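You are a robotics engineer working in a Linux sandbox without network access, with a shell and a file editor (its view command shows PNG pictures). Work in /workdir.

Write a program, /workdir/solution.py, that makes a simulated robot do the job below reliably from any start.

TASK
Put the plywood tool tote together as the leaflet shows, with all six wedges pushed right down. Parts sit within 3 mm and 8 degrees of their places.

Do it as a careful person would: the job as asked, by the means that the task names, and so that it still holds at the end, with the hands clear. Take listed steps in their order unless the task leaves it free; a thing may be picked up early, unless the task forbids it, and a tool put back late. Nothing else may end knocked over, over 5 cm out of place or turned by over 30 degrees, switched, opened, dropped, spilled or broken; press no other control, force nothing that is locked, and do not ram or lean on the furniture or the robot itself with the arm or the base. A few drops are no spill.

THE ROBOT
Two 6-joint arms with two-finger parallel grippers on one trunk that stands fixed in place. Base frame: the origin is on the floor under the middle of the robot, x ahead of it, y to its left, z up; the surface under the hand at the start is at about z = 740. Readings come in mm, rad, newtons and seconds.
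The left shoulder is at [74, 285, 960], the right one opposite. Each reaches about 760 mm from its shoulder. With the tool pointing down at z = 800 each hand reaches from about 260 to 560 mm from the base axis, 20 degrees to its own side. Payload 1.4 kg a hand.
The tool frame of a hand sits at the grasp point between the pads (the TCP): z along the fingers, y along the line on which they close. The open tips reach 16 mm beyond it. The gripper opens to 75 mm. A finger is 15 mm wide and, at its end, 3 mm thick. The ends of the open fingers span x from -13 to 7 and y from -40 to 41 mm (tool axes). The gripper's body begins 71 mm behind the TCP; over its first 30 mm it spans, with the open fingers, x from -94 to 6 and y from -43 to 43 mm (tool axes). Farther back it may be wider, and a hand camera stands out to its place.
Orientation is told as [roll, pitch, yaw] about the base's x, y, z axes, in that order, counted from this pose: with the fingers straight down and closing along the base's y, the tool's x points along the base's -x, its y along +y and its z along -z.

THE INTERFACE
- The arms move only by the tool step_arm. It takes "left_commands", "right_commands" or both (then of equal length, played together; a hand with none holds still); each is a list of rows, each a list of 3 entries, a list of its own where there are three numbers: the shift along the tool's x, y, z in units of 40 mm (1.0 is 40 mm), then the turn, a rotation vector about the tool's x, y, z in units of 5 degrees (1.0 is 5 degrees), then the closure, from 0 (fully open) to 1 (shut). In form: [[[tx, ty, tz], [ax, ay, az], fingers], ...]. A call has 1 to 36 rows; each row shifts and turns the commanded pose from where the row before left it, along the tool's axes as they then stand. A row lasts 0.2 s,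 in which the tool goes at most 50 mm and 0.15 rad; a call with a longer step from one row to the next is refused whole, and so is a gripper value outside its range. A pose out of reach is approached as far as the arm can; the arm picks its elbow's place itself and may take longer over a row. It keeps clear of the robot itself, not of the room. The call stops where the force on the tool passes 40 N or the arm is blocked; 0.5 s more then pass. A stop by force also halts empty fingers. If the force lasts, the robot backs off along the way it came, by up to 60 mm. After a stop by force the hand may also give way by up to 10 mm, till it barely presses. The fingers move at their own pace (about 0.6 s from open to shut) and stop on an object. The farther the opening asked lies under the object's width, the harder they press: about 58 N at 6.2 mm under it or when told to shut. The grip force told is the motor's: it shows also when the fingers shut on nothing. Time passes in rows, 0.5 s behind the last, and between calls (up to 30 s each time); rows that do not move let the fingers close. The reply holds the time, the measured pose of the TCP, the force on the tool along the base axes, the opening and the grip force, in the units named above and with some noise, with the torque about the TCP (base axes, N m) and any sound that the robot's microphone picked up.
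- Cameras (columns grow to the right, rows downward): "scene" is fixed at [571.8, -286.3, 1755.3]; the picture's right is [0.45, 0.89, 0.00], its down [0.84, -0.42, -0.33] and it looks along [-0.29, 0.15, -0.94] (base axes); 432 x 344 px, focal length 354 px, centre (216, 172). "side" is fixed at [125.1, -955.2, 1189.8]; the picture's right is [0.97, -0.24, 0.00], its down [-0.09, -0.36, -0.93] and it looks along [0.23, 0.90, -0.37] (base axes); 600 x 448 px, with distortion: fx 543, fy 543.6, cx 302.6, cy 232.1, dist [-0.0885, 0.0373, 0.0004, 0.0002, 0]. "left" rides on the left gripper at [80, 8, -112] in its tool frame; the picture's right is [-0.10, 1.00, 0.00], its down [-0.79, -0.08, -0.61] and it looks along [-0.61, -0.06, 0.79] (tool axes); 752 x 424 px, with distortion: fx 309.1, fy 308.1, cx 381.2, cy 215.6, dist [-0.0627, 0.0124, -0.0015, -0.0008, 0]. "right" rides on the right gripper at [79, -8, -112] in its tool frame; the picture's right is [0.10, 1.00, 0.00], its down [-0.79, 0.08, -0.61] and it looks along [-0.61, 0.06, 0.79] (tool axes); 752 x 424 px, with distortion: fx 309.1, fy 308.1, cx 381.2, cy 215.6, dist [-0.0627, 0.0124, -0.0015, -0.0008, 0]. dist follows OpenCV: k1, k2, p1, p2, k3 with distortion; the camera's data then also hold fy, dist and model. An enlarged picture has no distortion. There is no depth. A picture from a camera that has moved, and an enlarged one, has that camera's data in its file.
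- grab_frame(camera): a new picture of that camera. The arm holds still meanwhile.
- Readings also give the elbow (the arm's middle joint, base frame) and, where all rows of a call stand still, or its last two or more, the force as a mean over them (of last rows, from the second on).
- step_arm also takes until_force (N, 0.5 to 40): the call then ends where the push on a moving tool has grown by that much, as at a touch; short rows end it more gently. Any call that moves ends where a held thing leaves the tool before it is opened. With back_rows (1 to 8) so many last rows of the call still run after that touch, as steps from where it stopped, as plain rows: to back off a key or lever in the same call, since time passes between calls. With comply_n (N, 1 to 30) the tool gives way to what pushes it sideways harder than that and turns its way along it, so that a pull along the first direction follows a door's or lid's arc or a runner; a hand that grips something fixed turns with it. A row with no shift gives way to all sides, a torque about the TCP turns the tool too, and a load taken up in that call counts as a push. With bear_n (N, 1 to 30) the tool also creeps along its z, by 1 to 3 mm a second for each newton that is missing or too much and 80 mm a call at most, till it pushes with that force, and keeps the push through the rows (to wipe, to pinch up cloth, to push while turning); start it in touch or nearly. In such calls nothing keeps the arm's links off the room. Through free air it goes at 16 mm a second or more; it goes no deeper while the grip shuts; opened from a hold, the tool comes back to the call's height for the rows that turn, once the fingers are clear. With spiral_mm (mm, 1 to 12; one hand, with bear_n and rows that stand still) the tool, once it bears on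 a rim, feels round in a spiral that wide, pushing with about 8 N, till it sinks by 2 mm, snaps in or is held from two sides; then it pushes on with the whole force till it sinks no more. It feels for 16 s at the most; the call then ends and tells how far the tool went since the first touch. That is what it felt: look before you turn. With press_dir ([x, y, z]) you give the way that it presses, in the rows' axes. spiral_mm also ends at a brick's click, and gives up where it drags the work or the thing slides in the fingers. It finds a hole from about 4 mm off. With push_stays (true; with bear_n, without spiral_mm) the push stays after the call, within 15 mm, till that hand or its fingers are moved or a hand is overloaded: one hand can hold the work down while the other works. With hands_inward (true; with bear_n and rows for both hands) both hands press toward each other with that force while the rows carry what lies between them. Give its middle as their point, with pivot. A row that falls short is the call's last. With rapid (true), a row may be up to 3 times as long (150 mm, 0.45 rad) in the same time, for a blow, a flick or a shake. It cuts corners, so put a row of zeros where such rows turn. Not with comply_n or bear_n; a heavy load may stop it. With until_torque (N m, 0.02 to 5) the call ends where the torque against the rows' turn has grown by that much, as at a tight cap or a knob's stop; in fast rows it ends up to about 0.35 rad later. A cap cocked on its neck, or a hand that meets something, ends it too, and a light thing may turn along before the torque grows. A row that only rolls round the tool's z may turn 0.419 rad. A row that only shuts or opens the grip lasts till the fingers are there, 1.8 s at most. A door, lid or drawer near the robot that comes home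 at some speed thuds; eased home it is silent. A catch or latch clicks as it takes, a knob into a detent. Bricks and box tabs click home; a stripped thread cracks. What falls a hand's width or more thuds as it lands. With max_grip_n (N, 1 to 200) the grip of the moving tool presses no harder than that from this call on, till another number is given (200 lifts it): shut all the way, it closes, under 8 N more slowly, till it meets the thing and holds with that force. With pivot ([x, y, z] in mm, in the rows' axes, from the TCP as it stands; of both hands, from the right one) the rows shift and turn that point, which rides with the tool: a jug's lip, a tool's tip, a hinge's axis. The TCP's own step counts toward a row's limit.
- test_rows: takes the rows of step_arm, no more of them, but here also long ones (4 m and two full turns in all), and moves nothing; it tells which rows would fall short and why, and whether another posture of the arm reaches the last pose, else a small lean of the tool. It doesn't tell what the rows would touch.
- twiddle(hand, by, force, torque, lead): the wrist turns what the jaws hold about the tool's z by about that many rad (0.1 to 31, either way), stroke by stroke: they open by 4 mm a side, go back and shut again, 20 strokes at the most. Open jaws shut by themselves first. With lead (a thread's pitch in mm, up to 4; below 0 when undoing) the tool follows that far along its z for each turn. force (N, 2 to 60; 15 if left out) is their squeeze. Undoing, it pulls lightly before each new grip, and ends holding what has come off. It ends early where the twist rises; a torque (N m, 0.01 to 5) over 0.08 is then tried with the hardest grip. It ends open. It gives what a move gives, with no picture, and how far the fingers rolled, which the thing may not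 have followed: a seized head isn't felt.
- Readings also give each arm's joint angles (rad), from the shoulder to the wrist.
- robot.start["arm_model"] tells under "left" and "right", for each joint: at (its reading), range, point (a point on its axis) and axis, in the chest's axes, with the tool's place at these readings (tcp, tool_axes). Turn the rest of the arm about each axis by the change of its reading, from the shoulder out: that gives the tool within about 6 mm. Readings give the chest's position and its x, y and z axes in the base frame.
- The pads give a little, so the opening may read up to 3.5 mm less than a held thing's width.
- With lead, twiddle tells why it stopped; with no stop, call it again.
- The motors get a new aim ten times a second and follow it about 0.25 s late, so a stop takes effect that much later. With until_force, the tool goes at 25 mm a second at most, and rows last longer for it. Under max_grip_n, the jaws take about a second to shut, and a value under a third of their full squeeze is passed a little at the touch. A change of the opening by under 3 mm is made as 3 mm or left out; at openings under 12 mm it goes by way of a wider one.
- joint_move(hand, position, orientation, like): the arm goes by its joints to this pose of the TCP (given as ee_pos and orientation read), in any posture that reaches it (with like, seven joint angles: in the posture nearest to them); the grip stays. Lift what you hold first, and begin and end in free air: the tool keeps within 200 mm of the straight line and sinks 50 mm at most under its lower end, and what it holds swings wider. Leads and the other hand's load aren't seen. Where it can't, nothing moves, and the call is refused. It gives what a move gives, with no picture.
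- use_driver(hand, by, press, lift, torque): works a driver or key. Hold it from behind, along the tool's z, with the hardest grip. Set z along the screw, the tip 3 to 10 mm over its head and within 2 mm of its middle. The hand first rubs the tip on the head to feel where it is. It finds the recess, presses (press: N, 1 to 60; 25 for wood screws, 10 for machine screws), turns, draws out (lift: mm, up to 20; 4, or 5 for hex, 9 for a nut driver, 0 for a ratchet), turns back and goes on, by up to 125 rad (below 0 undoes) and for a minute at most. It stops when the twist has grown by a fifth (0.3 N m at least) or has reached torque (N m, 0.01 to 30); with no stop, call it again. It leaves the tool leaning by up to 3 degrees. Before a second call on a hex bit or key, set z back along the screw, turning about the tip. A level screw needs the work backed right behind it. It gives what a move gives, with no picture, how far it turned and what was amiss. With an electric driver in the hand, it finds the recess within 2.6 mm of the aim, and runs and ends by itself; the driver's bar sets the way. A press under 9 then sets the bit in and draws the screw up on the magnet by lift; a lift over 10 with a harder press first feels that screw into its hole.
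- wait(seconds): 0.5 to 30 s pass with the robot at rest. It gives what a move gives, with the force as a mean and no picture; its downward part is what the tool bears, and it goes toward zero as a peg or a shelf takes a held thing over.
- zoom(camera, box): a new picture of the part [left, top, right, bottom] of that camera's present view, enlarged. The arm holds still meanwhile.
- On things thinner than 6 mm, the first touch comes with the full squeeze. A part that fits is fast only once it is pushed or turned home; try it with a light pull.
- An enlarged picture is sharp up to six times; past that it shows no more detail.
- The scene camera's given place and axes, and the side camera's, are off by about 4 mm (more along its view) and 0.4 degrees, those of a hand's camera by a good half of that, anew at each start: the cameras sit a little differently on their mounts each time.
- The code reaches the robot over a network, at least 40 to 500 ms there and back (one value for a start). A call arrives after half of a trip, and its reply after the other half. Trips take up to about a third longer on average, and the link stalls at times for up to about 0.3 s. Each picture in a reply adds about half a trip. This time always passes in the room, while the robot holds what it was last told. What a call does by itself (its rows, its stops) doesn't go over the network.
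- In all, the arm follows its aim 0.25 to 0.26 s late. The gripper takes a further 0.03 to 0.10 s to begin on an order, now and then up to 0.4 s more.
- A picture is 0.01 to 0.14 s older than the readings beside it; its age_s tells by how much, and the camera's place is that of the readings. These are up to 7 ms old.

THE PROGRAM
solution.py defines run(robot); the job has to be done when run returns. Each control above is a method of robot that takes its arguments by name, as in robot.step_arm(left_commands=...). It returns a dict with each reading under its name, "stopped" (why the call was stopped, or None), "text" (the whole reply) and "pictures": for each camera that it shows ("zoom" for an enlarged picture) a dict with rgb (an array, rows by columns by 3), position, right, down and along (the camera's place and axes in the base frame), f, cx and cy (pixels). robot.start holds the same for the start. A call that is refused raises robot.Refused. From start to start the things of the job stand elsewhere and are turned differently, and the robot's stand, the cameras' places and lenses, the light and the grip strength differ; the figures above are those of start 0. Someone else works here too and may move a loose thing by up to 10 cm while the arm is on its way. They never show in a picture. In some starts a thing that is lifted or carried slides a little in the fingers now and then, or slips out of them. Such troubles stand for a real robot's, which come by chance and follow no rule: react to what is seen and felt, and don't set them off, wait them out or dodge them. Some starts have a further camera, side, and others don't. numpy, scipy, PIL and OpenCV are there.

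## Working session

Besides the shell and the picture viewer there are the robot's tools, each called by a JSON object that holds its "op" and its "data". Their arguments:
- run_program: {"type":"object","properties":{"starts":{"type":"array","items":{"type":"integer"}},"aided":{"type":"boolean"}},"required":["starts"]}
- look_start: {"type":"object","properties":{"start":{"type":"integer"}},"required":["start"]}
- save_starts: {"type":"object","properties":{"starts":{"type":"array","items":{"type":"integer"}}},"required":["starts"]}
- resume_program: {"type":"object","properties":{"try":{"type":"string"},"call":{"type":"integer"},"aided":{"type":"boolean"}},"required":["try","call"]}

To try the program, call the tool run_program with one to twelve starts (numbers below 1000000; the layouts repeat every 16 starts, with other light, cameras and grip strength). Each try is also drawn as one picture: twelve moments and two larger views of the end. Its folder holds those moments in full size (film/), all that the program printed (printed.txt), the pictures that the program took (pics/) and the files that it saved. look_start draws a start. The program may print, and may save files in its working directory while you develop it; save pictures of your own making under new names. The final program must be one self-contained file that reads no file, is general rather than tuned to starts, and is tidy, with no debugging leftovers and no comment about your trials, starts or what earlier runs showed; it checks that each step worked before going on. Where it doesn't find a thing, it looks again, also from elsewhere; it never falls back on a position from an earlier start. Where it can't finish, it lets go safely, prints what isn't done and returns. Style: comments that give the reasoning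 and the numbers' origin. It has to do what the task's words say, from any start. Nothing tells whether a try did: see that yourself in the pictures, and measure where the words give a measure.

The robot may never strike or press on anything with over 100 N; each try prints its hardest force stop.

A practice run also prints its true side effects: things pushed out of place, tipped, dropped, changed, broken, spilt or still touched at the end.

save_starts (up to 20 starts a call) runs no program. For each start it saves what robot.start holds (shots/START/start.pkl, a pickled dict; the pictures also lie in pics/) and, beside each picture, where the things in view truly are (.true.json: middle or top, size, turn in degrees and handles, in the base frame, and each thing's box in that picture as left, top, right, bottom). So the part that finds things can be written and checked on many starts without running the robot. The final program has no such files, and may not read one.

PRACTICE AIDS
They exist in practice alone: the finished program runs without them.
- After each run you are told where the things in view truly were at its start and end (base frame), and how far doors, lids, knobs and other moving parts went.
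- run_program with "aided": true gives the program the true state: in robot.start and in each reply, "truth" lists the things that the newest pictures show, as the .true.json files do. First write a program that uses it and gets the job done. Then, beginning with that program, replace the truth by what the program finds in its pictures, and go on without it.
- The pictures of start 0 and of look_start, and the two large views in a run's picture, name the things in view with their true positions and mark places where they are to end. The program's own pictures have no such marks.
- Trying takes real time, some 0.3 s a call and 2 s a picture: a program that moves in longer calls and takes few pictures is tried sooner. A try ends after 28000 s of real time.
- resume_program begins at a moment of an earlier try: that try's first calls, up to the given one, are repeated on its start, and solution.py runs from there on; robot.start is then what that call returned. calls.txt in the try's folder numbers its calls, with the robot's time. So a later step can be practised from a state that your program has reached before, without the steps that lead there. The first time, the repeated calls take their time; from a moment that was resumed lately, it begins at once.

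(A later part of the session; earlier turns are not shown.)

```bash
cd /workdir; cat src/f_find.py src/g_bench.py
```

```text
# ---------------------------------------------------------------------------
# Finding things whose place is not known
# ---------------------------------------------------------------------------

GRID = 3.0          # mm between the places tried
TURNS = 12          # directions into which edges are sorted


def edge_maps(picture, xs, ys, z):
    """How much each grid point of the level plane z looks like an edge, for each direction of its normal."""
    points = np.stack(list(np.meshgrid(xs, ys, indexing="ij")) + [np.full((len(xs), len(ys)), z)], -1)
    pixels, depth = picture.project(points)
    shown = picture.within(pixels, depth, 3)
    cell = GRID * picture.f[0] / np.median(depth[shown]) if shown.any() else 1.0
    flat = picture.sample(cv2.GaussianBlur(picture.tones, (0, 0), max(0.3 * cell, 0.1)), pixels)
    gx, gy = np.gradient(flat, axis=(0, 1))
    xx, xy, yy = (gx * gx).sum(2), (gx * gy).sum(2), (gy * gy).sum(2)
    maps = []
    for angle in np.arange(TURNS) * np.pi / TURNS:
        c, s = np.cos(angle), np.sin(angle)
        across = c * c * xx + 2 * c * s * xy + s * s * yy
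        like = (across / (across + 0.04 ** 2) * (across / (xx + yy + 1e-9)) ** 4 * shown).astype(np.float32)
        like = cv2.dilate(like, np.ones((3, 3), np.uint8))
        # An edge counts for less where there are many, as on the leaflet.
        maps.append(np.round(100 * (like - cv2.blur(like, (13, 13)))).astype(np.int16))
    return maps


def likely_places(picture, members, area, turns, keep=4):
    """The best poses on the table, within area (x0, x1, y0, y1) and between two turns, for shapes at poses relative to one another."""
    bodies = [Body("", shape, T) for shape, T in members]
    rows = []
    for body in bodies:
        T, e = body.T, body.shape.edge
        e = np.hstack([apply(T, e[:, :3])] + [e[:, k:k + 3] @ T[:3, :3].T for k in (3, 6, 9)])
        rows.append(e[(np.abs(e[:, 5]) < 0.01) & (np.maximum(e[:, 8], e[:, 11]) > 0.4)])
    rows = np.vstack(rows)
    rows = rows[unhidden(3000 * Z, rows[:, :3], bodies)]
    levels, counts = np.unique(rows[:, 2].round(), return_counts=True)
    levels = levels[counts >= 0.04 * len(rows)]
    rows = rows[np.isin(rows[:, 2].round(), levels)]
    rows = rows[np.random.default_rng(0).permutation(len(rows))[:110]]
    rim = int(norm(rows[:, :2], axis=1).max() / GRID) + 2
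    xs, ys = (np.arange(a - rim * GRID, b + rim * GRID, GRID) for a, b in (area[:2], area[2:]))
    maps = {z: edge_maps(picture, xs, ys, TABLE + z) for z in levels}
    nx, ny = len(xs) - 2 * rim, len(ys) - 2 * rim
    best, best_yaw = np.full((nx, ny), -10 ** 4, np.int16), np.zeros((nx, ny))
    for yaw in np.arange(*turns, 2 * GRID / (rim * GRID)):
        R = rot(Z * yaw)
        cells = np.round(rows[:, :3] @ R[:2].T / GRID).astype(int) + rim
        bins = np.round((np.arctan2(rows[:, 4], rows[:, 3]) + yaw + np.pi / 2) / np.pi * TURNS).astype(int) % TURNS
        total = np.zeros((nx, ny), np.int16)
        for (i, j), k, z in zip(cells, bins, rows[:, 2].round()):
            total += maps[z][k][i:i + nx, j:j + ny]
        best_yaw[total > best] = yaw
        best = np.maximum(best, total)
    places = []
    for _ in range(keep):
        i, j = np.unravel_index(best.argmax(), best.shape)
        places.append(flat_pose(xs[i + rim], ys[j + rim], TABLE, best_yaw[i, j]))
        best[max(i - 3, 0):i + 4, max(j - 3, 0):j + 4] = -10 ** 4
    return places


def redness(picture):
    """From -1 to 1: how far each pixel has the wedges' reddish brown rather than the table's tan."""
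    r, g, b = cv2.split(np.log(cv2.GaussianBlur(picture.rgb.astype(np.float32), (0, 0), 1.0) + 6))
    # Light and shade move a colour along one line of these two ratios; the wedges lie 0.12 to 0.22 off it.
    off = (r - g) - 0.5 * (g - b)
    return np.clip((off - picture.camera.tan - 0.08) / 0.04, -1, 1)


def usual_tan(picture):
    r, g, b = cv2.split(np.log(cv2.GaussianBlur(picture.rgb.astype(np.float32), (0, 0), 1.0) + 6))
    return np.median(((r - g) - 0.5 * (g - b))[(r - g > 0.15) & (g - b > 0.15)])


def silhouette(picture, T, scale=1.0):
    """A wedge at T as a small mask, with the pixel of its upper left corner."""
    hulls = [picture.project(apply(T, solid))[0] * scale for solid in WEDGE.solids]
    corner = np.vstack(hulls).min(0).astype(int)
    mask = np.zeros(np.minimum(np.vstack(hulls).max(0).astype(int) - corner + 2, 2000)[::-1], np.uint8)
    for hull in hulls:
        cv2.fillConvexPoly(mask, cv2.convexHull(((hull - corner) * 16).astype(np.int32)), 1, shift=4)
    return mask, corner


def covered(picture, poses):
    """Which pixels wedges at these poses cover."""
    mask = np.zeros(picture.size[::-1], np.uint8)
    for T in poses:
        for solid in WEDGE.solids:
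            pixels, depth = picture.project(apply(T, solid))
            if depth.min() > 25:
                cv2.fillConvexPoly(mask, cv2.convexHull((pixels * 16).astype(np.int32)), 1, shift=4)
    return mask


def on_ray(picture, pixel, z):
    eye, ray = picture.camera.T[:3, 3], picture.rays([pixel])[0]
    return eye + ray * (z - eye[2]) / min(ray[2], -1e-3)


# How a loose part can stand or lie on a level: the turn, and the height of its frame.
WEDGE_LIES = [(np.eye(3), SHANK), (rot(Y * np.pi / 2), 6.0), (rot(X * np.pi / 2), 8.0)]
LIES = {BAR: [(np.eye(3), 8.0), (rot(X * np.pi / 2), 10.0)],
        **{panel: [(np.eye(3), 0.0), (rot(X * np.pi / 2), 4.5)] for panel in (END, SIDE, DIVIDER)}}


def wedge_guesses(picture, evidence, pixel, level):
    """For each way to lie on the level, the two poses near the pixel that cover most of the evidence."""
    scale = min(1.0, 1.5 * norm(on_ray(picture, pixel, level) - picture.camera.T[:3, 3]) / picture.f[0])
    reach = 70
    corner = (np.asarray(pixel) * scale).astype(int) - reach
    patch = cv2.warpAffine(cv2.GaussianBlur(evidence, (0, 0), 0.4 / scale),
                           np.array([[scale, 0, -corner[0]], [0, scale, -corner[1]]]), (2 * reach, 2 * reach))
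    guesses = []
    for k, (R, height) in list(enumerate(WEDGE_LIES))[int(level > TABLE):]:     # one that fell there won't stand
        rated = []
        for yaw in np.arange(0, 360 if k else 180, 10) * DEG:
            mask, at = silhouette(picture, pose(on_ray(picture, pixel, level + height), rot(Z * yaw) @ R), scale)
            if max(mask.shape) < 2 * reach:
                _, gain, _, place = cv2.minMaxLoc(cv2.matchTemplate(patch, mask.astype(np.float32), cv2.TM_CCORR))
                origin = on_ray(picture, pixel + (corner + place - at) / scale, level + height)
                rated.append((gain, yaw, pose(origin, rot(Z * yaw) @ R)))
        rated.sort(key=lambda r: -r[0])
        others = [r for r in rated if abs(np.sin((r[1] - rated[0][1]) / (2 if k else 1))) > 0.4]
        guesses += [r[2] for r in rated[:1] + others[:1]]
    return guesses


def leaflet_edge(picture, near, hiders):
    """The pose of the leaflet's lower edge: the line behind the point near where white paper begins."""
    rgb = cv2.blur(picture.rgb.astype(np.float32), (2, 2)) + 6
    paper = (np.log(rgb[..., 0] / rgb[..., 2]) < 0.3) * np.clip(rgb.min(2) / np.percentile(rgb.min(2), 97), 0, 1)
    along, back = np.meshgrid(np.arange(-520, 521, 8.0), np.arange(0, 330, 3.0))
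    best = (0, None)
    for yaw in np.arange(-24, 25, 1.5) * DEG:
        frame = flat_pose(near[0], near[1], TABLE, yaw)
        points = apply(frame, np.stack([back, along, 0 * back], -1))
        pixels, depth = picture.project(points)
        seen = picture.within(pixels, depth) & unhidden(picture.camera.T[:3, 3], points.reshape(-1, 3), hiders).reshape(back.shape)
        white = picture.sample(paper.astype(np.float32), pixels) * seen
        # Paper behind the line and none before it, over the leaflet's 420 mm.
        step = cv2.filter2D(white, -1, np.outer([-1] * 6 + [0] + [1, 1, 1, 0.5, 0.3, 0.2], np.ones(53)), borderType=cv2.BORDER_CONSTANT)
        i, j = np.unravel_index(step.argmax(), step.shape)
        best = max(best, (step[i, j] / 212, frame @ pose((back[i, j], along[i, j], 0))), key=lambda b: b[0])
    return best[1] if best[0] > 0.15 else None




def table_side(picture, near, start, hiders):
    """How far the table is seen to go on beyond y = start, away from the robot's middle: up to the
    first line along x at which the tone changes, or at which the picture shows no more of it."""
    ys = start + np.sign(start) * np.arange(0, 400, 8.0)
    points = np.array([[(x, y, TABLE) for x in near + np.arange(20, 400, 10)] for y in ys])
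    pixels, depth = picture.project(points)
    seen = picture.within(pixels, depth) & unhidden(picture.camera.T[:3, 3], points.reshape(-1, 3), hiders).reshape(depth.shape)
    tones = picture.sample(picture.tones, pixels)
    for k in range(2, len(ys)):
        both = seen[k] & seen[k - 2]
        if both.sum() < 6 or np.median(norm(tones[k, both] - tones[k - 2, both], axis=1)) > 0.08:
            break
    return ys[k - 2]


# ---------------------------------------------------------------------------
# The bench: what is known to be on it, looking at it, and moving over it
# ---------------------------------------------------------------------------

# What the joints' clearances leave a built-in part: mm along and degrees about its own axes.
PLAY = {END: ((0.5, 0.5, 0), (0.3, 0, 0.3)), SIDE: ((0.5, 0.6, 0.2), (0.7, 0, 0.3)), DIVIDER: ((0.6, 0.6, 0.2), (0.7, 0, 0.4)),
        BAR: ((1.0, 0.6, 0.4), (0, 0, 0.3)), WEDGE: ((0.4, 0.3, 0.3), (0, 0, 0))}


def clearance(centres, radii, bodies, most=30.0, table=True):
    """The room, up to most, between each ball (poses, balls) and the table or any of the bodies."""
    points, radii = centres.reshape(-1, 3), np.tile(radii, len(centres))
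    room = np.minimum(points[:, 2] - TABLE - radii, most) if table else np.full(len(points), float(most))
    low, high = points.min(0) - most - radii.max(), points.max(0) + most + radii.max()
    for body in bodies:
        T, shape = body.T, body.shape
        middle = apply(T, shape.middle)
        if norm(middle - np.clip(middle, low, high)) < shape.radius:
            local = apply(inv(T), points)
            near = np.maximum(shape.low - local, local - shape.high).max(1) - radii < most
            if near.any():
                room[near] = np.minimum(room[near], shape.distance(local[near]) - radii[near])
    return room.reshape(centres.shape[:2])


def travel_time(a, b):
    """A rough measure, in rad, of the way between angles."""
    return (np.abs(a - b) * (1.5, 1.5, 1.2, 1, 1, 1)).max(-1)


class Bench:
    def __init__(self, robot):
        start = robot.start
        self.robot = robot
        self.arms = left, right = Arm(robot, "left"), Arm(robot, "right")
        left.other, right.other = right, left
        self.scene = Body("scene", None, camera_pose(start["pictures"]["scene"]))
        self.lenses = {name: lens_of(start["pictures"][name]) for name in ("scene", "left", "right")}
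        self.trunk = Body("trunk", TRUNK, pose(start["chest position"]), margin=5)
        for camera in (self.scene, left.camera, right.camera):
            camera.tan = usual_tan(Picture(start["pictures"][camera.name], camera))
        self.things = []
        self.walls = []         # what the arms keep behind at either side of the table
        self.steps = []         # the seats of each step of the leaflet
        self.waiting = None     # a part that has been put down only to be taken in another grip
        self.missing = []       # parts that have gone astray, each where it was last known
        self.doubted = set()    # things that a picture has not shown in their place
        self.random = np.random.default_rng(0)

    # Looking

    def group(self, root):
        return [thing for thing in self.things if thing.rides_on(root)]

    def hiders(self):
        return self.things + [self.trunk] + self.arms[0].bodies + self.arms[1].bodies

    def zoom_box(self, camera, points, margin):
        """The part of the camera's picture that holds the points with margin mm around them."""
        whole = Picture(self.lenses[camera.name], camera)
        pixels, depth = whole.project(np.atleast_2d(points))
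        low, high = pixels.min(0), pixels.max(0)
        share = ((high - low + 2 * margin * whole.f / max(depth.min(), 50)) / whole.size).max()
        half = np.clip(share, 1 / 6, 1) * whole.size / 2        # a picture is sharp up to six times
        middle = np.clip((low + high) / 2, half, whole.size - half)
        return np.r_[middle - half, middle + half].round()

    def picture(self, camera, points=None, margin=30):
        if points is None:
            return Picture(self.robot.grab_frame(camera=camera.name)["pictures"][camera.name], camera)
        box = self.zoom_box(camera, points, margin).astype(int).tolist()
        return Picture(self.robot.zoom(camera=camera.name, box=box)["pictures"]["zoom"], camera)

    def imagined(self, camera, points=None, margin=30):
        lens = self.lenses[camera.name]
        if points is not None:
            box = self.zoom_box(camera, points, margin)
            times = lens["size"][0] / (box[2] - box[0])
            lens = {"f": lens["f"] * times, "cx": (lens["cx"] - box[0]) * times, "cy": (lens["cy"] - box[1]) * times,
                    "size": lens["size"]}
        return Picture(lens, camera)

    def in_view(self, pictures):
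        return [thing for thing in self.things if thing.shape is not LEAFLET and any(
            p.within(*p.project(apply(thing.T, thing.shape.outline))).sum() > 3 for p in pictures)]

    def count_seen(self, picture, body):
        """How many of the body's edge points the picture should show."""
        return len(Fit([picture], [body], self.hiders(), {}, 0)._points(picture)[0])

    def freedoms(self, pictures, shown, free):
        """Besides the free bodies, the hands are loose, the tote's parts have their play, and
        the things on the table are a little loose even where nothing has moved them."""
        bases = {t: on_table(t.slack, t.slack / 2) for t in self.things if t.parent is None and any(s.rides_on(t) for s in shown)}
        bases.update({t: loose(*PLAY[t.shape], t.T) for t in shown if t.home is not None})
        bases.update({a.hand: a.looseness() for a in self.arms if a.held in shown or any(p.camera is a.camera for p in pictures)})
        return {**bases, **free}

    def fit(self, pictures, free=None, tries=2):
        """Puts the hands, the free bodies and all else in view where the pictures show them."""
        shown, free = self.in_view(pictures), free or {}
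        if not shown:
            raise Trouble("nothing known is in view")
        for part in shown:
            if part.home is not None and part not in free:
                part.local = part.home
        bases = self.freedoms(pictures, shown, free)
        fit = Fit(pictures, shown, self.hiders(), bases, tries)
        pushed = {root: self.pushed_to(fit, root) for root in bases if root in self.things and root.parent is None}
        if any(T is not None for T in pushed.values()):
            fit.undo()
            for root, T in pushed.items():
                root.T = root.T if T is None else T
            fit = Fit(pictures, shown, self.hiders(), bases, tries)
        for arm in self.arms:
            if arm.hand in bases:
                span = fit.spans[fit.free.index(arm.hand)]
                arm.learn(bases[arm.hand], fit.z[span], fit.spread[span, span])
        if fit.agrees(shown, 100, 0.65):        # a fit that is good as a whole also shows what has gone from its place
            self.doubted |= {t for t in shown if fit.seen(t)[0] >= 25 and fit.seen(t)[1] < 0.35}
            self.doubted -= {t for t in shown if fit.agrees([t], 25, 0.6)}
        return fit

    def pushed_to(self, fit, root):
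        """Where a thing is, if the fit found few of its edges and clearly more are found up to 30 mm away."""
        group = [thing for thing in fit.shown if thing.rides_on(root)]
        count, share = fit.seen(*group)
        if count < 25 or share > 0.7:
            return None
        wider = Fit(fit.pictures, group, self.hiders(), {root: on_table(11, 25 if root.shape is WEDGE else 4)}, 4)
        T = root.T
        wider.undo()
        return T if wider.agrees(group, 25, max(share + 0.15, 0.62)) else None

    # Moving

    def obstacles(self, arm, but=(), other=True):
        bodies = [t for t in self.things if t is not arm.held and t not in but] + [self.trunk] + self.walls
        return bodies + arm.other.bodies if other else [b for b in bodies if b is not arm.other.held]

    def room(self, arm, q, bodies, table=True):
        """The least room round the arm and what it holds, at each of the angles q."""
        return clearance(*arm.balls(q, arm.opening), bodies, table=table).min(1)

    def raised(self, arm, q, height):
        """Angles that have the hand so much higher, drawn in as far as that needs."""
        T = forward(q, arm.foot)[0]
        inward = unit((arm.foot - T[:3, 3]) * (1, 1, 0))
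        tried = inverse(np.array([shifted(T, height * Z + back * inward) for back in range(0, 200, 20)]), arm.foot)
        good = spare(tried) > min(spare(q), 5 * DEG) - DEG
        return tried[good.argmax()] if good.any() else q

    def escape(self, arm, q, bodies):
        """Steps of a few mm out of a tight place, each the best of many for room and height, till 45 mm are free."""
        def merit(qs):
            room = clearance(*arm.balls(qs, arm.opening), bodies, 50).min(1)
            return room + 0.25 * forward(qs, arm.foot)[0][:, 2, 3], room

        steps = [q]
        while len(steps) < 25 and merit(steps[-1][None])[1][0] < 45:
            tried = steps[-1] + self.random.uniform(-1, 1, (120, 6)) * np.array([1, 1, 1.5, 2, 2, 3]) * DEG
            tried = np.vstack([steps[-1], tried[spare(tried) > min(spare(steps[-1]), 3 * DEG)]])
            steps.append(tried[merit(tried)[0].argmax()])
        return steps

    def is_clear(self, arm, corners, bodies):
        """Whether the way through the corners keeps 20 mm clear, or gains room from where it begins and ends."""
        path = np.vstack([corners[0]] + [np.linspace(a, b, int(travel_time(a, b) / (2.5 * DEG)) + 2)[1:]
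                                         for a, b in zip(corners, corners[1:])])
        gone = np.r_[0, np.cumsum(travel_time(path[1:], path[:-1]))]
        room = self.room(arm, path, bodies)
        return (room >= np.minimum(np.minimum(room[0] + 60 * gone, room[-1] + 60 * (gone[-1] - gone)), 20) - 1).all()

    def route(self, arm, goal, bodies):
        """Corners of a free way by the joints, or None. The straight way is tried first, then ever
        higher ones; then the same from outside the tight places at either end, and with detours."""
        if self.is_clear(arm, [arm.q, goal], bodies):
            return [goal]
        for tight in (False, True):
            out, back = (self.escape(arm, q, bodies) if tight else [q] for q in (arm.q, goal))
            ways = [[out[-1], self.raised(arm, out[-1], a), self.raised(arm, back[-1], b), back[-1]]
                    for a, b in itertools.product((0, 50, 110, 190), repeat=2)]
            detours = [way[:2] + [(way[1] + way[2]) / 2 + self.random.normal(0, (0.35, 0.4, 0.3, 0.4, 0.4, 0.5))] + way[2:]
                       for way in ways * 12 * tight]
            for options in (ways, [way for way in detours if spare(way[2]) > 0.1]):
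                for way in sorted(options, key=lambda w: travel_time(np.array(w[1:]), np.array(w[:-1])).sum()):
                    if self.is_clear(arm, way, bodies):
                        return out[1:] + way[1:-1] + back[::-1]
        return None

    def go_by(self, arm, corners):
        if not corners:
            raise Trouble(f"the {arm.side} arm has no free way")
        must(arm.follow(corners, lambda qs: self.room(arm, qs, self.obstacles(arm))))

    def travel(self, arm, goal, unseen=()):
        """Takes the arm to the angles, after sending the other away if that is in the way."""
        bodies = self.obstacles(arm) + list(unseen)
        corners = self.room(arm, goal, arm.other.bodies, table=False)[0] > 20 and self.route(arm, goal, bodies)
        if not corners and not arm.other.busy:
            self.park(arm.other)
            corners = self.route(arm, goal, bodies)
        self.go_by(arm, corners)

    def park(self, arm, swing=15):
        """Draws the arm in with the fingers down, 280 mm over the table, swung so far to its own side."""
        goal = np.array([arm.sign * swing, -20, 105, 85, 0, 0]) * DEG
        if travel_time(arm.q, goal) > 4 * DEG:
            self.go_by(arm, self.route(arm, goal, self.obstacles(arm)))

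    def viewpoints(self, arm, point, near, far, lowest):
        """Angles at which the hand's camera has the point in the free part of its picture."""
        count = 6000
        low, high = (-np.pi, lowest * DEG, -np.pi, -20 * DEG, -22 * DEG), (np.pi, np.pi / 2, np.pi, 0, 22 * DEG)
        azimuth, height, spin, tip, pan = self.random.uniform(low, high, (count, 5)).T
        toward = Rotation.from_euler("ZYZ", np.c_[azimuth, np.pi / 2 + height, spin])
        T = np.tile(np.eye(4), (count, 1, 1))
        T[:, :3, :3] = (toward * Rotation.from_euler("XY", np.c_[tip, pan])).as_matrix()
        T[:, :3, 3] = point - toward.apply(Z) * self.random.uniform(near, far, (count, 1))
        q = arm.reach(T @ inv(arm.camera.local))
        return q[spare(q) > 10 * DEG]

    def best_of(self, arm, options, is_free, cost, count=30):
        """Of the first options that are free, taken by their nearness, the one whose cost
        is least while the arm is imagined there."""
        way = travel_time(options, arm.q)
        order = np.argsort(way + self.random.uniform(0, 1.5, len(way)))
        best, rated = (np.inf, None), 0
        for chunk in np.array_split(order[:1200], 40):
            for k in chunk[is_free(options[chunk])] if len(chunk) and rated < count else []:
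                arm.show(options[k])
                best = min(best, (cost() + 0.15 * way[k], k), key=lambda b: b[0])
                rated += 1
        arm.show(arm.q, arm.aim - arm.q)
        return None if best[1] is None else options[best[1]]

    def go_and_see(self, arm, points, near, far, lowest=45, unknown=0):
        """Brings the hand's camera to where it sees most of the points. Things not found yet may be so high."""
        def missed():
            view = self.imagined(arm.camera)
            seen = view.within(*view.project(points), 15) & unhidden(arm.camera.T[:3, 3], points, self.hiders())
            return 4 * (1 - seen.mean())

        if arm.opening < 75 and not arm.held:
            arm.set_opening(75)
        unseen = [Body("", Shape([box(150, 900, -700, 700, TABLE - 50, TABLE + unknown)]))] if unknown else []
        bodies = self.obstacles(arm, other=arm.other.busy) + unseen
        q = self.best_of(arm, self.viewpoints(arm, points.mean(0), near, far, lowest),
                         lambda qs: self.room(arm, qs, bodies) > 25, missed, 60)
        if q is None:
            raise Trouble(f"the {arm.side} camera can't get a view")
        self.travel(arm, q, unseen)
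        return self.picture(arm.camera)
```

```bash
cd /workdir; cat src/h_survey.py
```

```text
# ---------------------------------------------------------------------------
# Taking stock of the bench
# ---------------------------------------------------------------------------

WORK_AREA = np.array([165, 760, -620, 620])     # what the arms can reach of the table
WALL = Shape([box(150, 1000, -200, 200, 0, 1500)])
HOLDER_SLOTS = {END: 55.0, SIDE: 0.0, DIVIDER: -55.0}


def corners_of(bodies):
    return np.vstack([apply(b.T, b.shape.corners) for b in bodies])


def around(point, reach):
    """The part of the work area within reach of the point."""
    area = np.repeat(point[:2], 2) + reach * np.array([-1, 1, -1, 1])
    return np.clip(area, np.repeat(WORK_AREA[::2], 2), np.repeat(WORK_AREA[1::2], 2))


class Survey(Bench):
    def of(self, shape):
        return [thing for thing in self.things if thing.shape is shape]

    def overview(self):
        for arm in self.arms:
            if not arm.busy:
                self.park(arm, 105)
        return self.picture(self.scene)

    def hand_view(self, arm, points, near=260, unknown=0):
        """A picture of the points by the hand's camera, with the hand's pose put right by it."""
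        picture = self.go_and_see(arm, points, near, near + 80, 50, unknown)
        if self.in_view([picture]):
            self.fit([picture], tries=3)
        return picture

    def hand_views(self, area, unknown):
        """Pictures by the hands' cameras that together cover the area, from its middle outward."""
        spots = [np.linspace(a, b, 2 * int((b - a) / 300) + 3)[1::2] for a, b in (area[:2], area[2:])]
        middle = area.reshape(2, 2).mean(1)
        for x, y in sorted(itertools.product(*spots), key=lambda spot: norm(spot - middle)):
            points = np.array([(x + a, y + b, TABLE) for a in (-100, 0, 100) for b in (-100, 0, 100)])
            for arm in sorted(self.arms, key=lambda a: -a.sign * y):
                try:
                    if not arm.held:
                        yield self.hand_view(arm, points, 340, unknown)
                        break
                except Trouble:
                    pass

    def spot(self, picture, group, area, turns):
        """Looks for a group of bodies, the first of which carries the others, in the picture."""
        root, before = group[0], group[0].T
        lie = inv(flat_pose(*before[:2, 3], TABLE, heading(before)))
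        members = [(body.shape, lie @ body.T) for body in group]
        new = [body for body in group if body not in self.things]
        places = [place @ members[0][1] for place in likely_places(picture, members, area, turns, 8)]
        places = [T for T in places if self.is_vacant(root.shape, T)] if root.shape in LIES else places
        self.things += new
        for root.T in places[:4]:
            zoom = self.picture(picture.camera, corners_of(group), 40)
            if Fit([zoom], group, self.hiders(), {root: on_table(8, 3)}).agrees(group, 60, 0.55):
                self.fit([zoom], {root: on_table(2, 1)})
                return zoom
        root.T = before
        self.things = [thing for thing in self.things if thing not in new]
        return None

    def survey(self):
        self.things = []
        overview = self.overview()
        self.floor, self.block, self.rest = Body("floor", FLOOR), Body("block", BLOCK), Body("rest", REST)
        self.bar = Body("bar", BAR, pose(27 * Z), self.rest)
        wanted = [(group, WORK_AREA, (0, np.pi)) for group in ([self.floor], [self.block], [self.rest, self.bar])]
        for half in ((60, 620), (-620, -60)):
            holder = Body("holder", HOLDER)
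            panels = [Body(name, shape, pose((0, y, 9)), holder)
                      for name, (shape, y) in zip(("end", "side", "divider"), HOLDER_SLOTS.items())]
            wanted.append(([holder] + panels, np.r_[WORK_AREA[:2], half], (0, 2 * np.pi)))
        for group, _, _ in wanted:
            group[0].T = pose(TABLE * Z)
        zooms = [zoom for zoom in (self.spot(overview, *want) for want in wanted) if zoom]
        if not zooms:
            raise Trouble("none of the parts is to be seen")
        roots = [thing for thing in self.things if thing.parent is None]
        self.fit(zooms, {self.scene: loose((4, 4, 6), 0.4), **{root: on_table(6, 1) for root in roots}})
        behind = max(thing.T[0, 3] for thing in roots if thing.shape is not HOLDER)
        hiders = [Body("", body.shape, body.T, margin=3) for body in self.hiders()]      # as they stood for the overview
        edge = leaflet_edge(overview, (behind, np.mean([root.T[1, 3] for root in roots])), hiders)
        self.things += [Body("leaflet", LEAFLET, edge)] if edge is not None else []
        for group, area, turns in wanted:
            if group[0] not in self.things and not any(self.spot(p, group, area, turns) for p in self.hand_views(area, 165)):
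                raise Trouble(f"the {group[0].name} is not to be seen")
        if self.floor.T[1, 0] < 0:      # from here on the floor's x points to the robot's left
            self.floor.T = self.floor.T @ HALF_TURN
        self.floor_place = self.floor.T
        # The table stands square to the robot and comes at least as near as what stands on it.
        feet = corners_of([self.block] + self.of(HOLDER))
        near = feet[:, 0].min()
        sides = [table_side(overview, near, y, hiders) for y in (feet[:, 1].min(), feet[:, 1].max())]
        self.table_top = np.array([(near, sides[0] + 40), (WORK_AREA[1], sides[1] - 40)])
        # Other furniture stands close beside the table, which ends some 250 mm beyond the holders.
        self.walls = [Body("wall", WALL, pose(Y * y)) for y in (feet[:, 1].min() - 460, feet[:, 1].max() + 460)]
        stretch = np.array([(x, y, 20) for x in np.linspace(-200, 200, 9) for y in (-60, 0, 60)])
        stretch = apply(self.block.T, stretch)
        self.spot_wedges(self.picture(self.scene, stretch, 10))
        for arm in self.arms:
            self.spot_wedges(self.hand_view(arm, stretch[arm.sign * (stretch[:, 1] - stretch[:, 1].mean()) > -60], unknown=50))
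        self.find_wedges(self.block.T[:3, 3])

    def lose(self, part):
        part.ride_on(None)
        part.home = None
        self.things.remove(part)
        self.missing.append(part)
        for seat in itertools.chain(*self.steps):
            seat.part = None if seat.part is part else seat.part

    # Wedges

    def find_wedges(self, near, count=6):
        """Looks on, first round the point near, till so many wedges are known."""
        def views():
            yield self.overview()
            yield from self.hand_views(around(near, 140), 50)
            yield from self.hand_views(WORK_AREA, 50)

        pictures = views()
        while len(self.of(WEDGE)) < count:
            picture = next(pictures, None)
            if picture is None:
                raise Trouble("a wedge is not to be found")
            self.spot_wedges(picture)

    def unexplained(self, picture):
        """The picture's redness, but for the wedges that are known."""
        known = covered(picture, [wedge.T for wedge in self.of(WEDGE)])
        return redness(picture) * (1 - cv2.dilate(known, np.ones((5, 5), np.uint8)))

    def spot_wedges(self, picture):
        """Takes a close look at each red patch of the picture and adds the wedges that it finds."""
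        tried = np.zeros(picture.size[::-1], np.uint8)
        eye, leaflets = picture.camera.T[:3, 3], self.of(LEAFLET)
        while len(self.of(WEDGE)) < 6:
            red = cv2.morphologyEx((self.unexplained(picture) > 0.3).astype(np.uint8), cv2.MORPH_OPEN, np.ones((2, 2)))
            patches = []
            for k, (*_, size) in enumerate((found := cv2.connectedComponentsWithStats(red * (1 - tried)))[2][1:], 1):
                point = on_ray(picture, found[3][k], TABLE + 25)
                area = size * (norm(point - eye) / picture.f[0]) ** 2       # a head's top has 192 square mm
                if (80 < area < 5000 and (np.abs(around(point, 0)[::2] - point[:2]) < 25).all()
                        and unhidden(eye, point[None], leaflets + [self.trunk])[0]):
                    patches.append((min(area, 300), k))
            if not patches:
                return
            patch = (found[1] == max(patches)[1]).astype(np.uint8)
            pixel = cv2.minMaxLoc(cv2.distanceTransform(patch, cv2.DIST_L2, 3))[3]
            wedge = self.identify(picture.camera, on_ray(picture, pixel, TABLE + 25))
            tried |= cv2.circle(patch * (wedge is None), pixel, 2, 1, -1).astype(np.uint8)

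    def identify(self, camera, point):
        """Adds the wedge that the camera sees toward the point, if a close picture shows clearly how it lies."""
        picture = self.picture(camera, point, 45)
        eye, pixel = camera.T[:3, 3], picture.project(point)[0]
        evidence = self.unexplained(picture)
        # Where something stands before the place, a lack of red says nothing.
        grid = np.mgrid[0:picture.size[1]:4, 0:picture.size[0]:4]
        rays = picture.rays(grid[::-1].reshape(2, -1).T)
        free = unhidden(eye, eye + rays / norm(rays, axis=1)[:, None] * norm(point - eye), self.hiders())
        free = cv2.resize(free.reshape(grid.shape[1:]).astype(np.float32), tuple(picture.size.tolist()))
        evidence = np.maximum(evidence, -free)
        hole = loose((0.8, 0.6, 0), (1.5, 1.5, 4), self.block.T)
        guesses = [(T, self.block, hole) for T in self.free_holes()
                   if norm(cross(apply(T, 13 * Z) - eye, unit(point - eye))) < 45]
        for level in TABLE + np.array([0, 9, 28, DECK_Z]):
            if self.bears(on_ray(picture, pixel, level + 8), level, 25):
                guesses += [(T, None, on_table(1.5, 6)) for T in wedge_guesses(picture, evidence, pixel, level)
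                            if self.bears(apply(T, 8 * Z), level, 2) and self.is_vacant(WEDGE, T)]
        best = (0, None)
        for T, parent, play in guesses:
            wedge = Body("wedge", WEDGE, T)
            fit = Fit([picture], [wedge], self.hiders() + [wedge], {wedge: play}, 1)
            mask = covered(picture, [wedge.T]) > 0
            gain = evidence[mask].sum() * (norm(point - eye) / picture.f[0]) ** 2
            clear = fit.agrees([wedge], 22, 0.5) and evidence[mask].sum() > 0.5 * np.abs(evidence[mask]).sum()
            # Being in a hole explains the same patch with fewer free numbers.
            rating = gain + 15 * fit.score + 100 * bool(parent)
            if rating > best[0]:
                wedge.ride_on(parent)
                best = (rating, wedge if clear and gain > 120 else None)
        if best[1]:
            self.things.append(best[1])
        return best[1]

    def free_holes(self):
        holes = [self.block.T @ pose((x, 0, 28)) for x in BLOCK_HOLES]
        return [T for T in holes if all(norm(wedge.T[:3, 3] - T[:3, 3]) > 10 for wedge in self.of(WEDGE))]

    def bears(self, point, level, reach):
        """Whether there is a surface at that level within reach of the point."""
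        under = np.array([(*point[:2], level - 2)]) + reach * np.array([(0, 0, 0), X, -X, Y, -Y])
        return level == TABLE or any(((t.shape.distance(apply(inv(t.T), under)) < 0) &
                                      (t.shape.distance(apply(inv(t.T), under + 4 * Z)) > 0)).any() for t in self.things)

    def is_vacant(self, shape, T):
        return clearance(apply(shifted(T, 3 * Z), shape.outline)[None], np.zeros(len(shape.outline)), self.things).min() > -3
```

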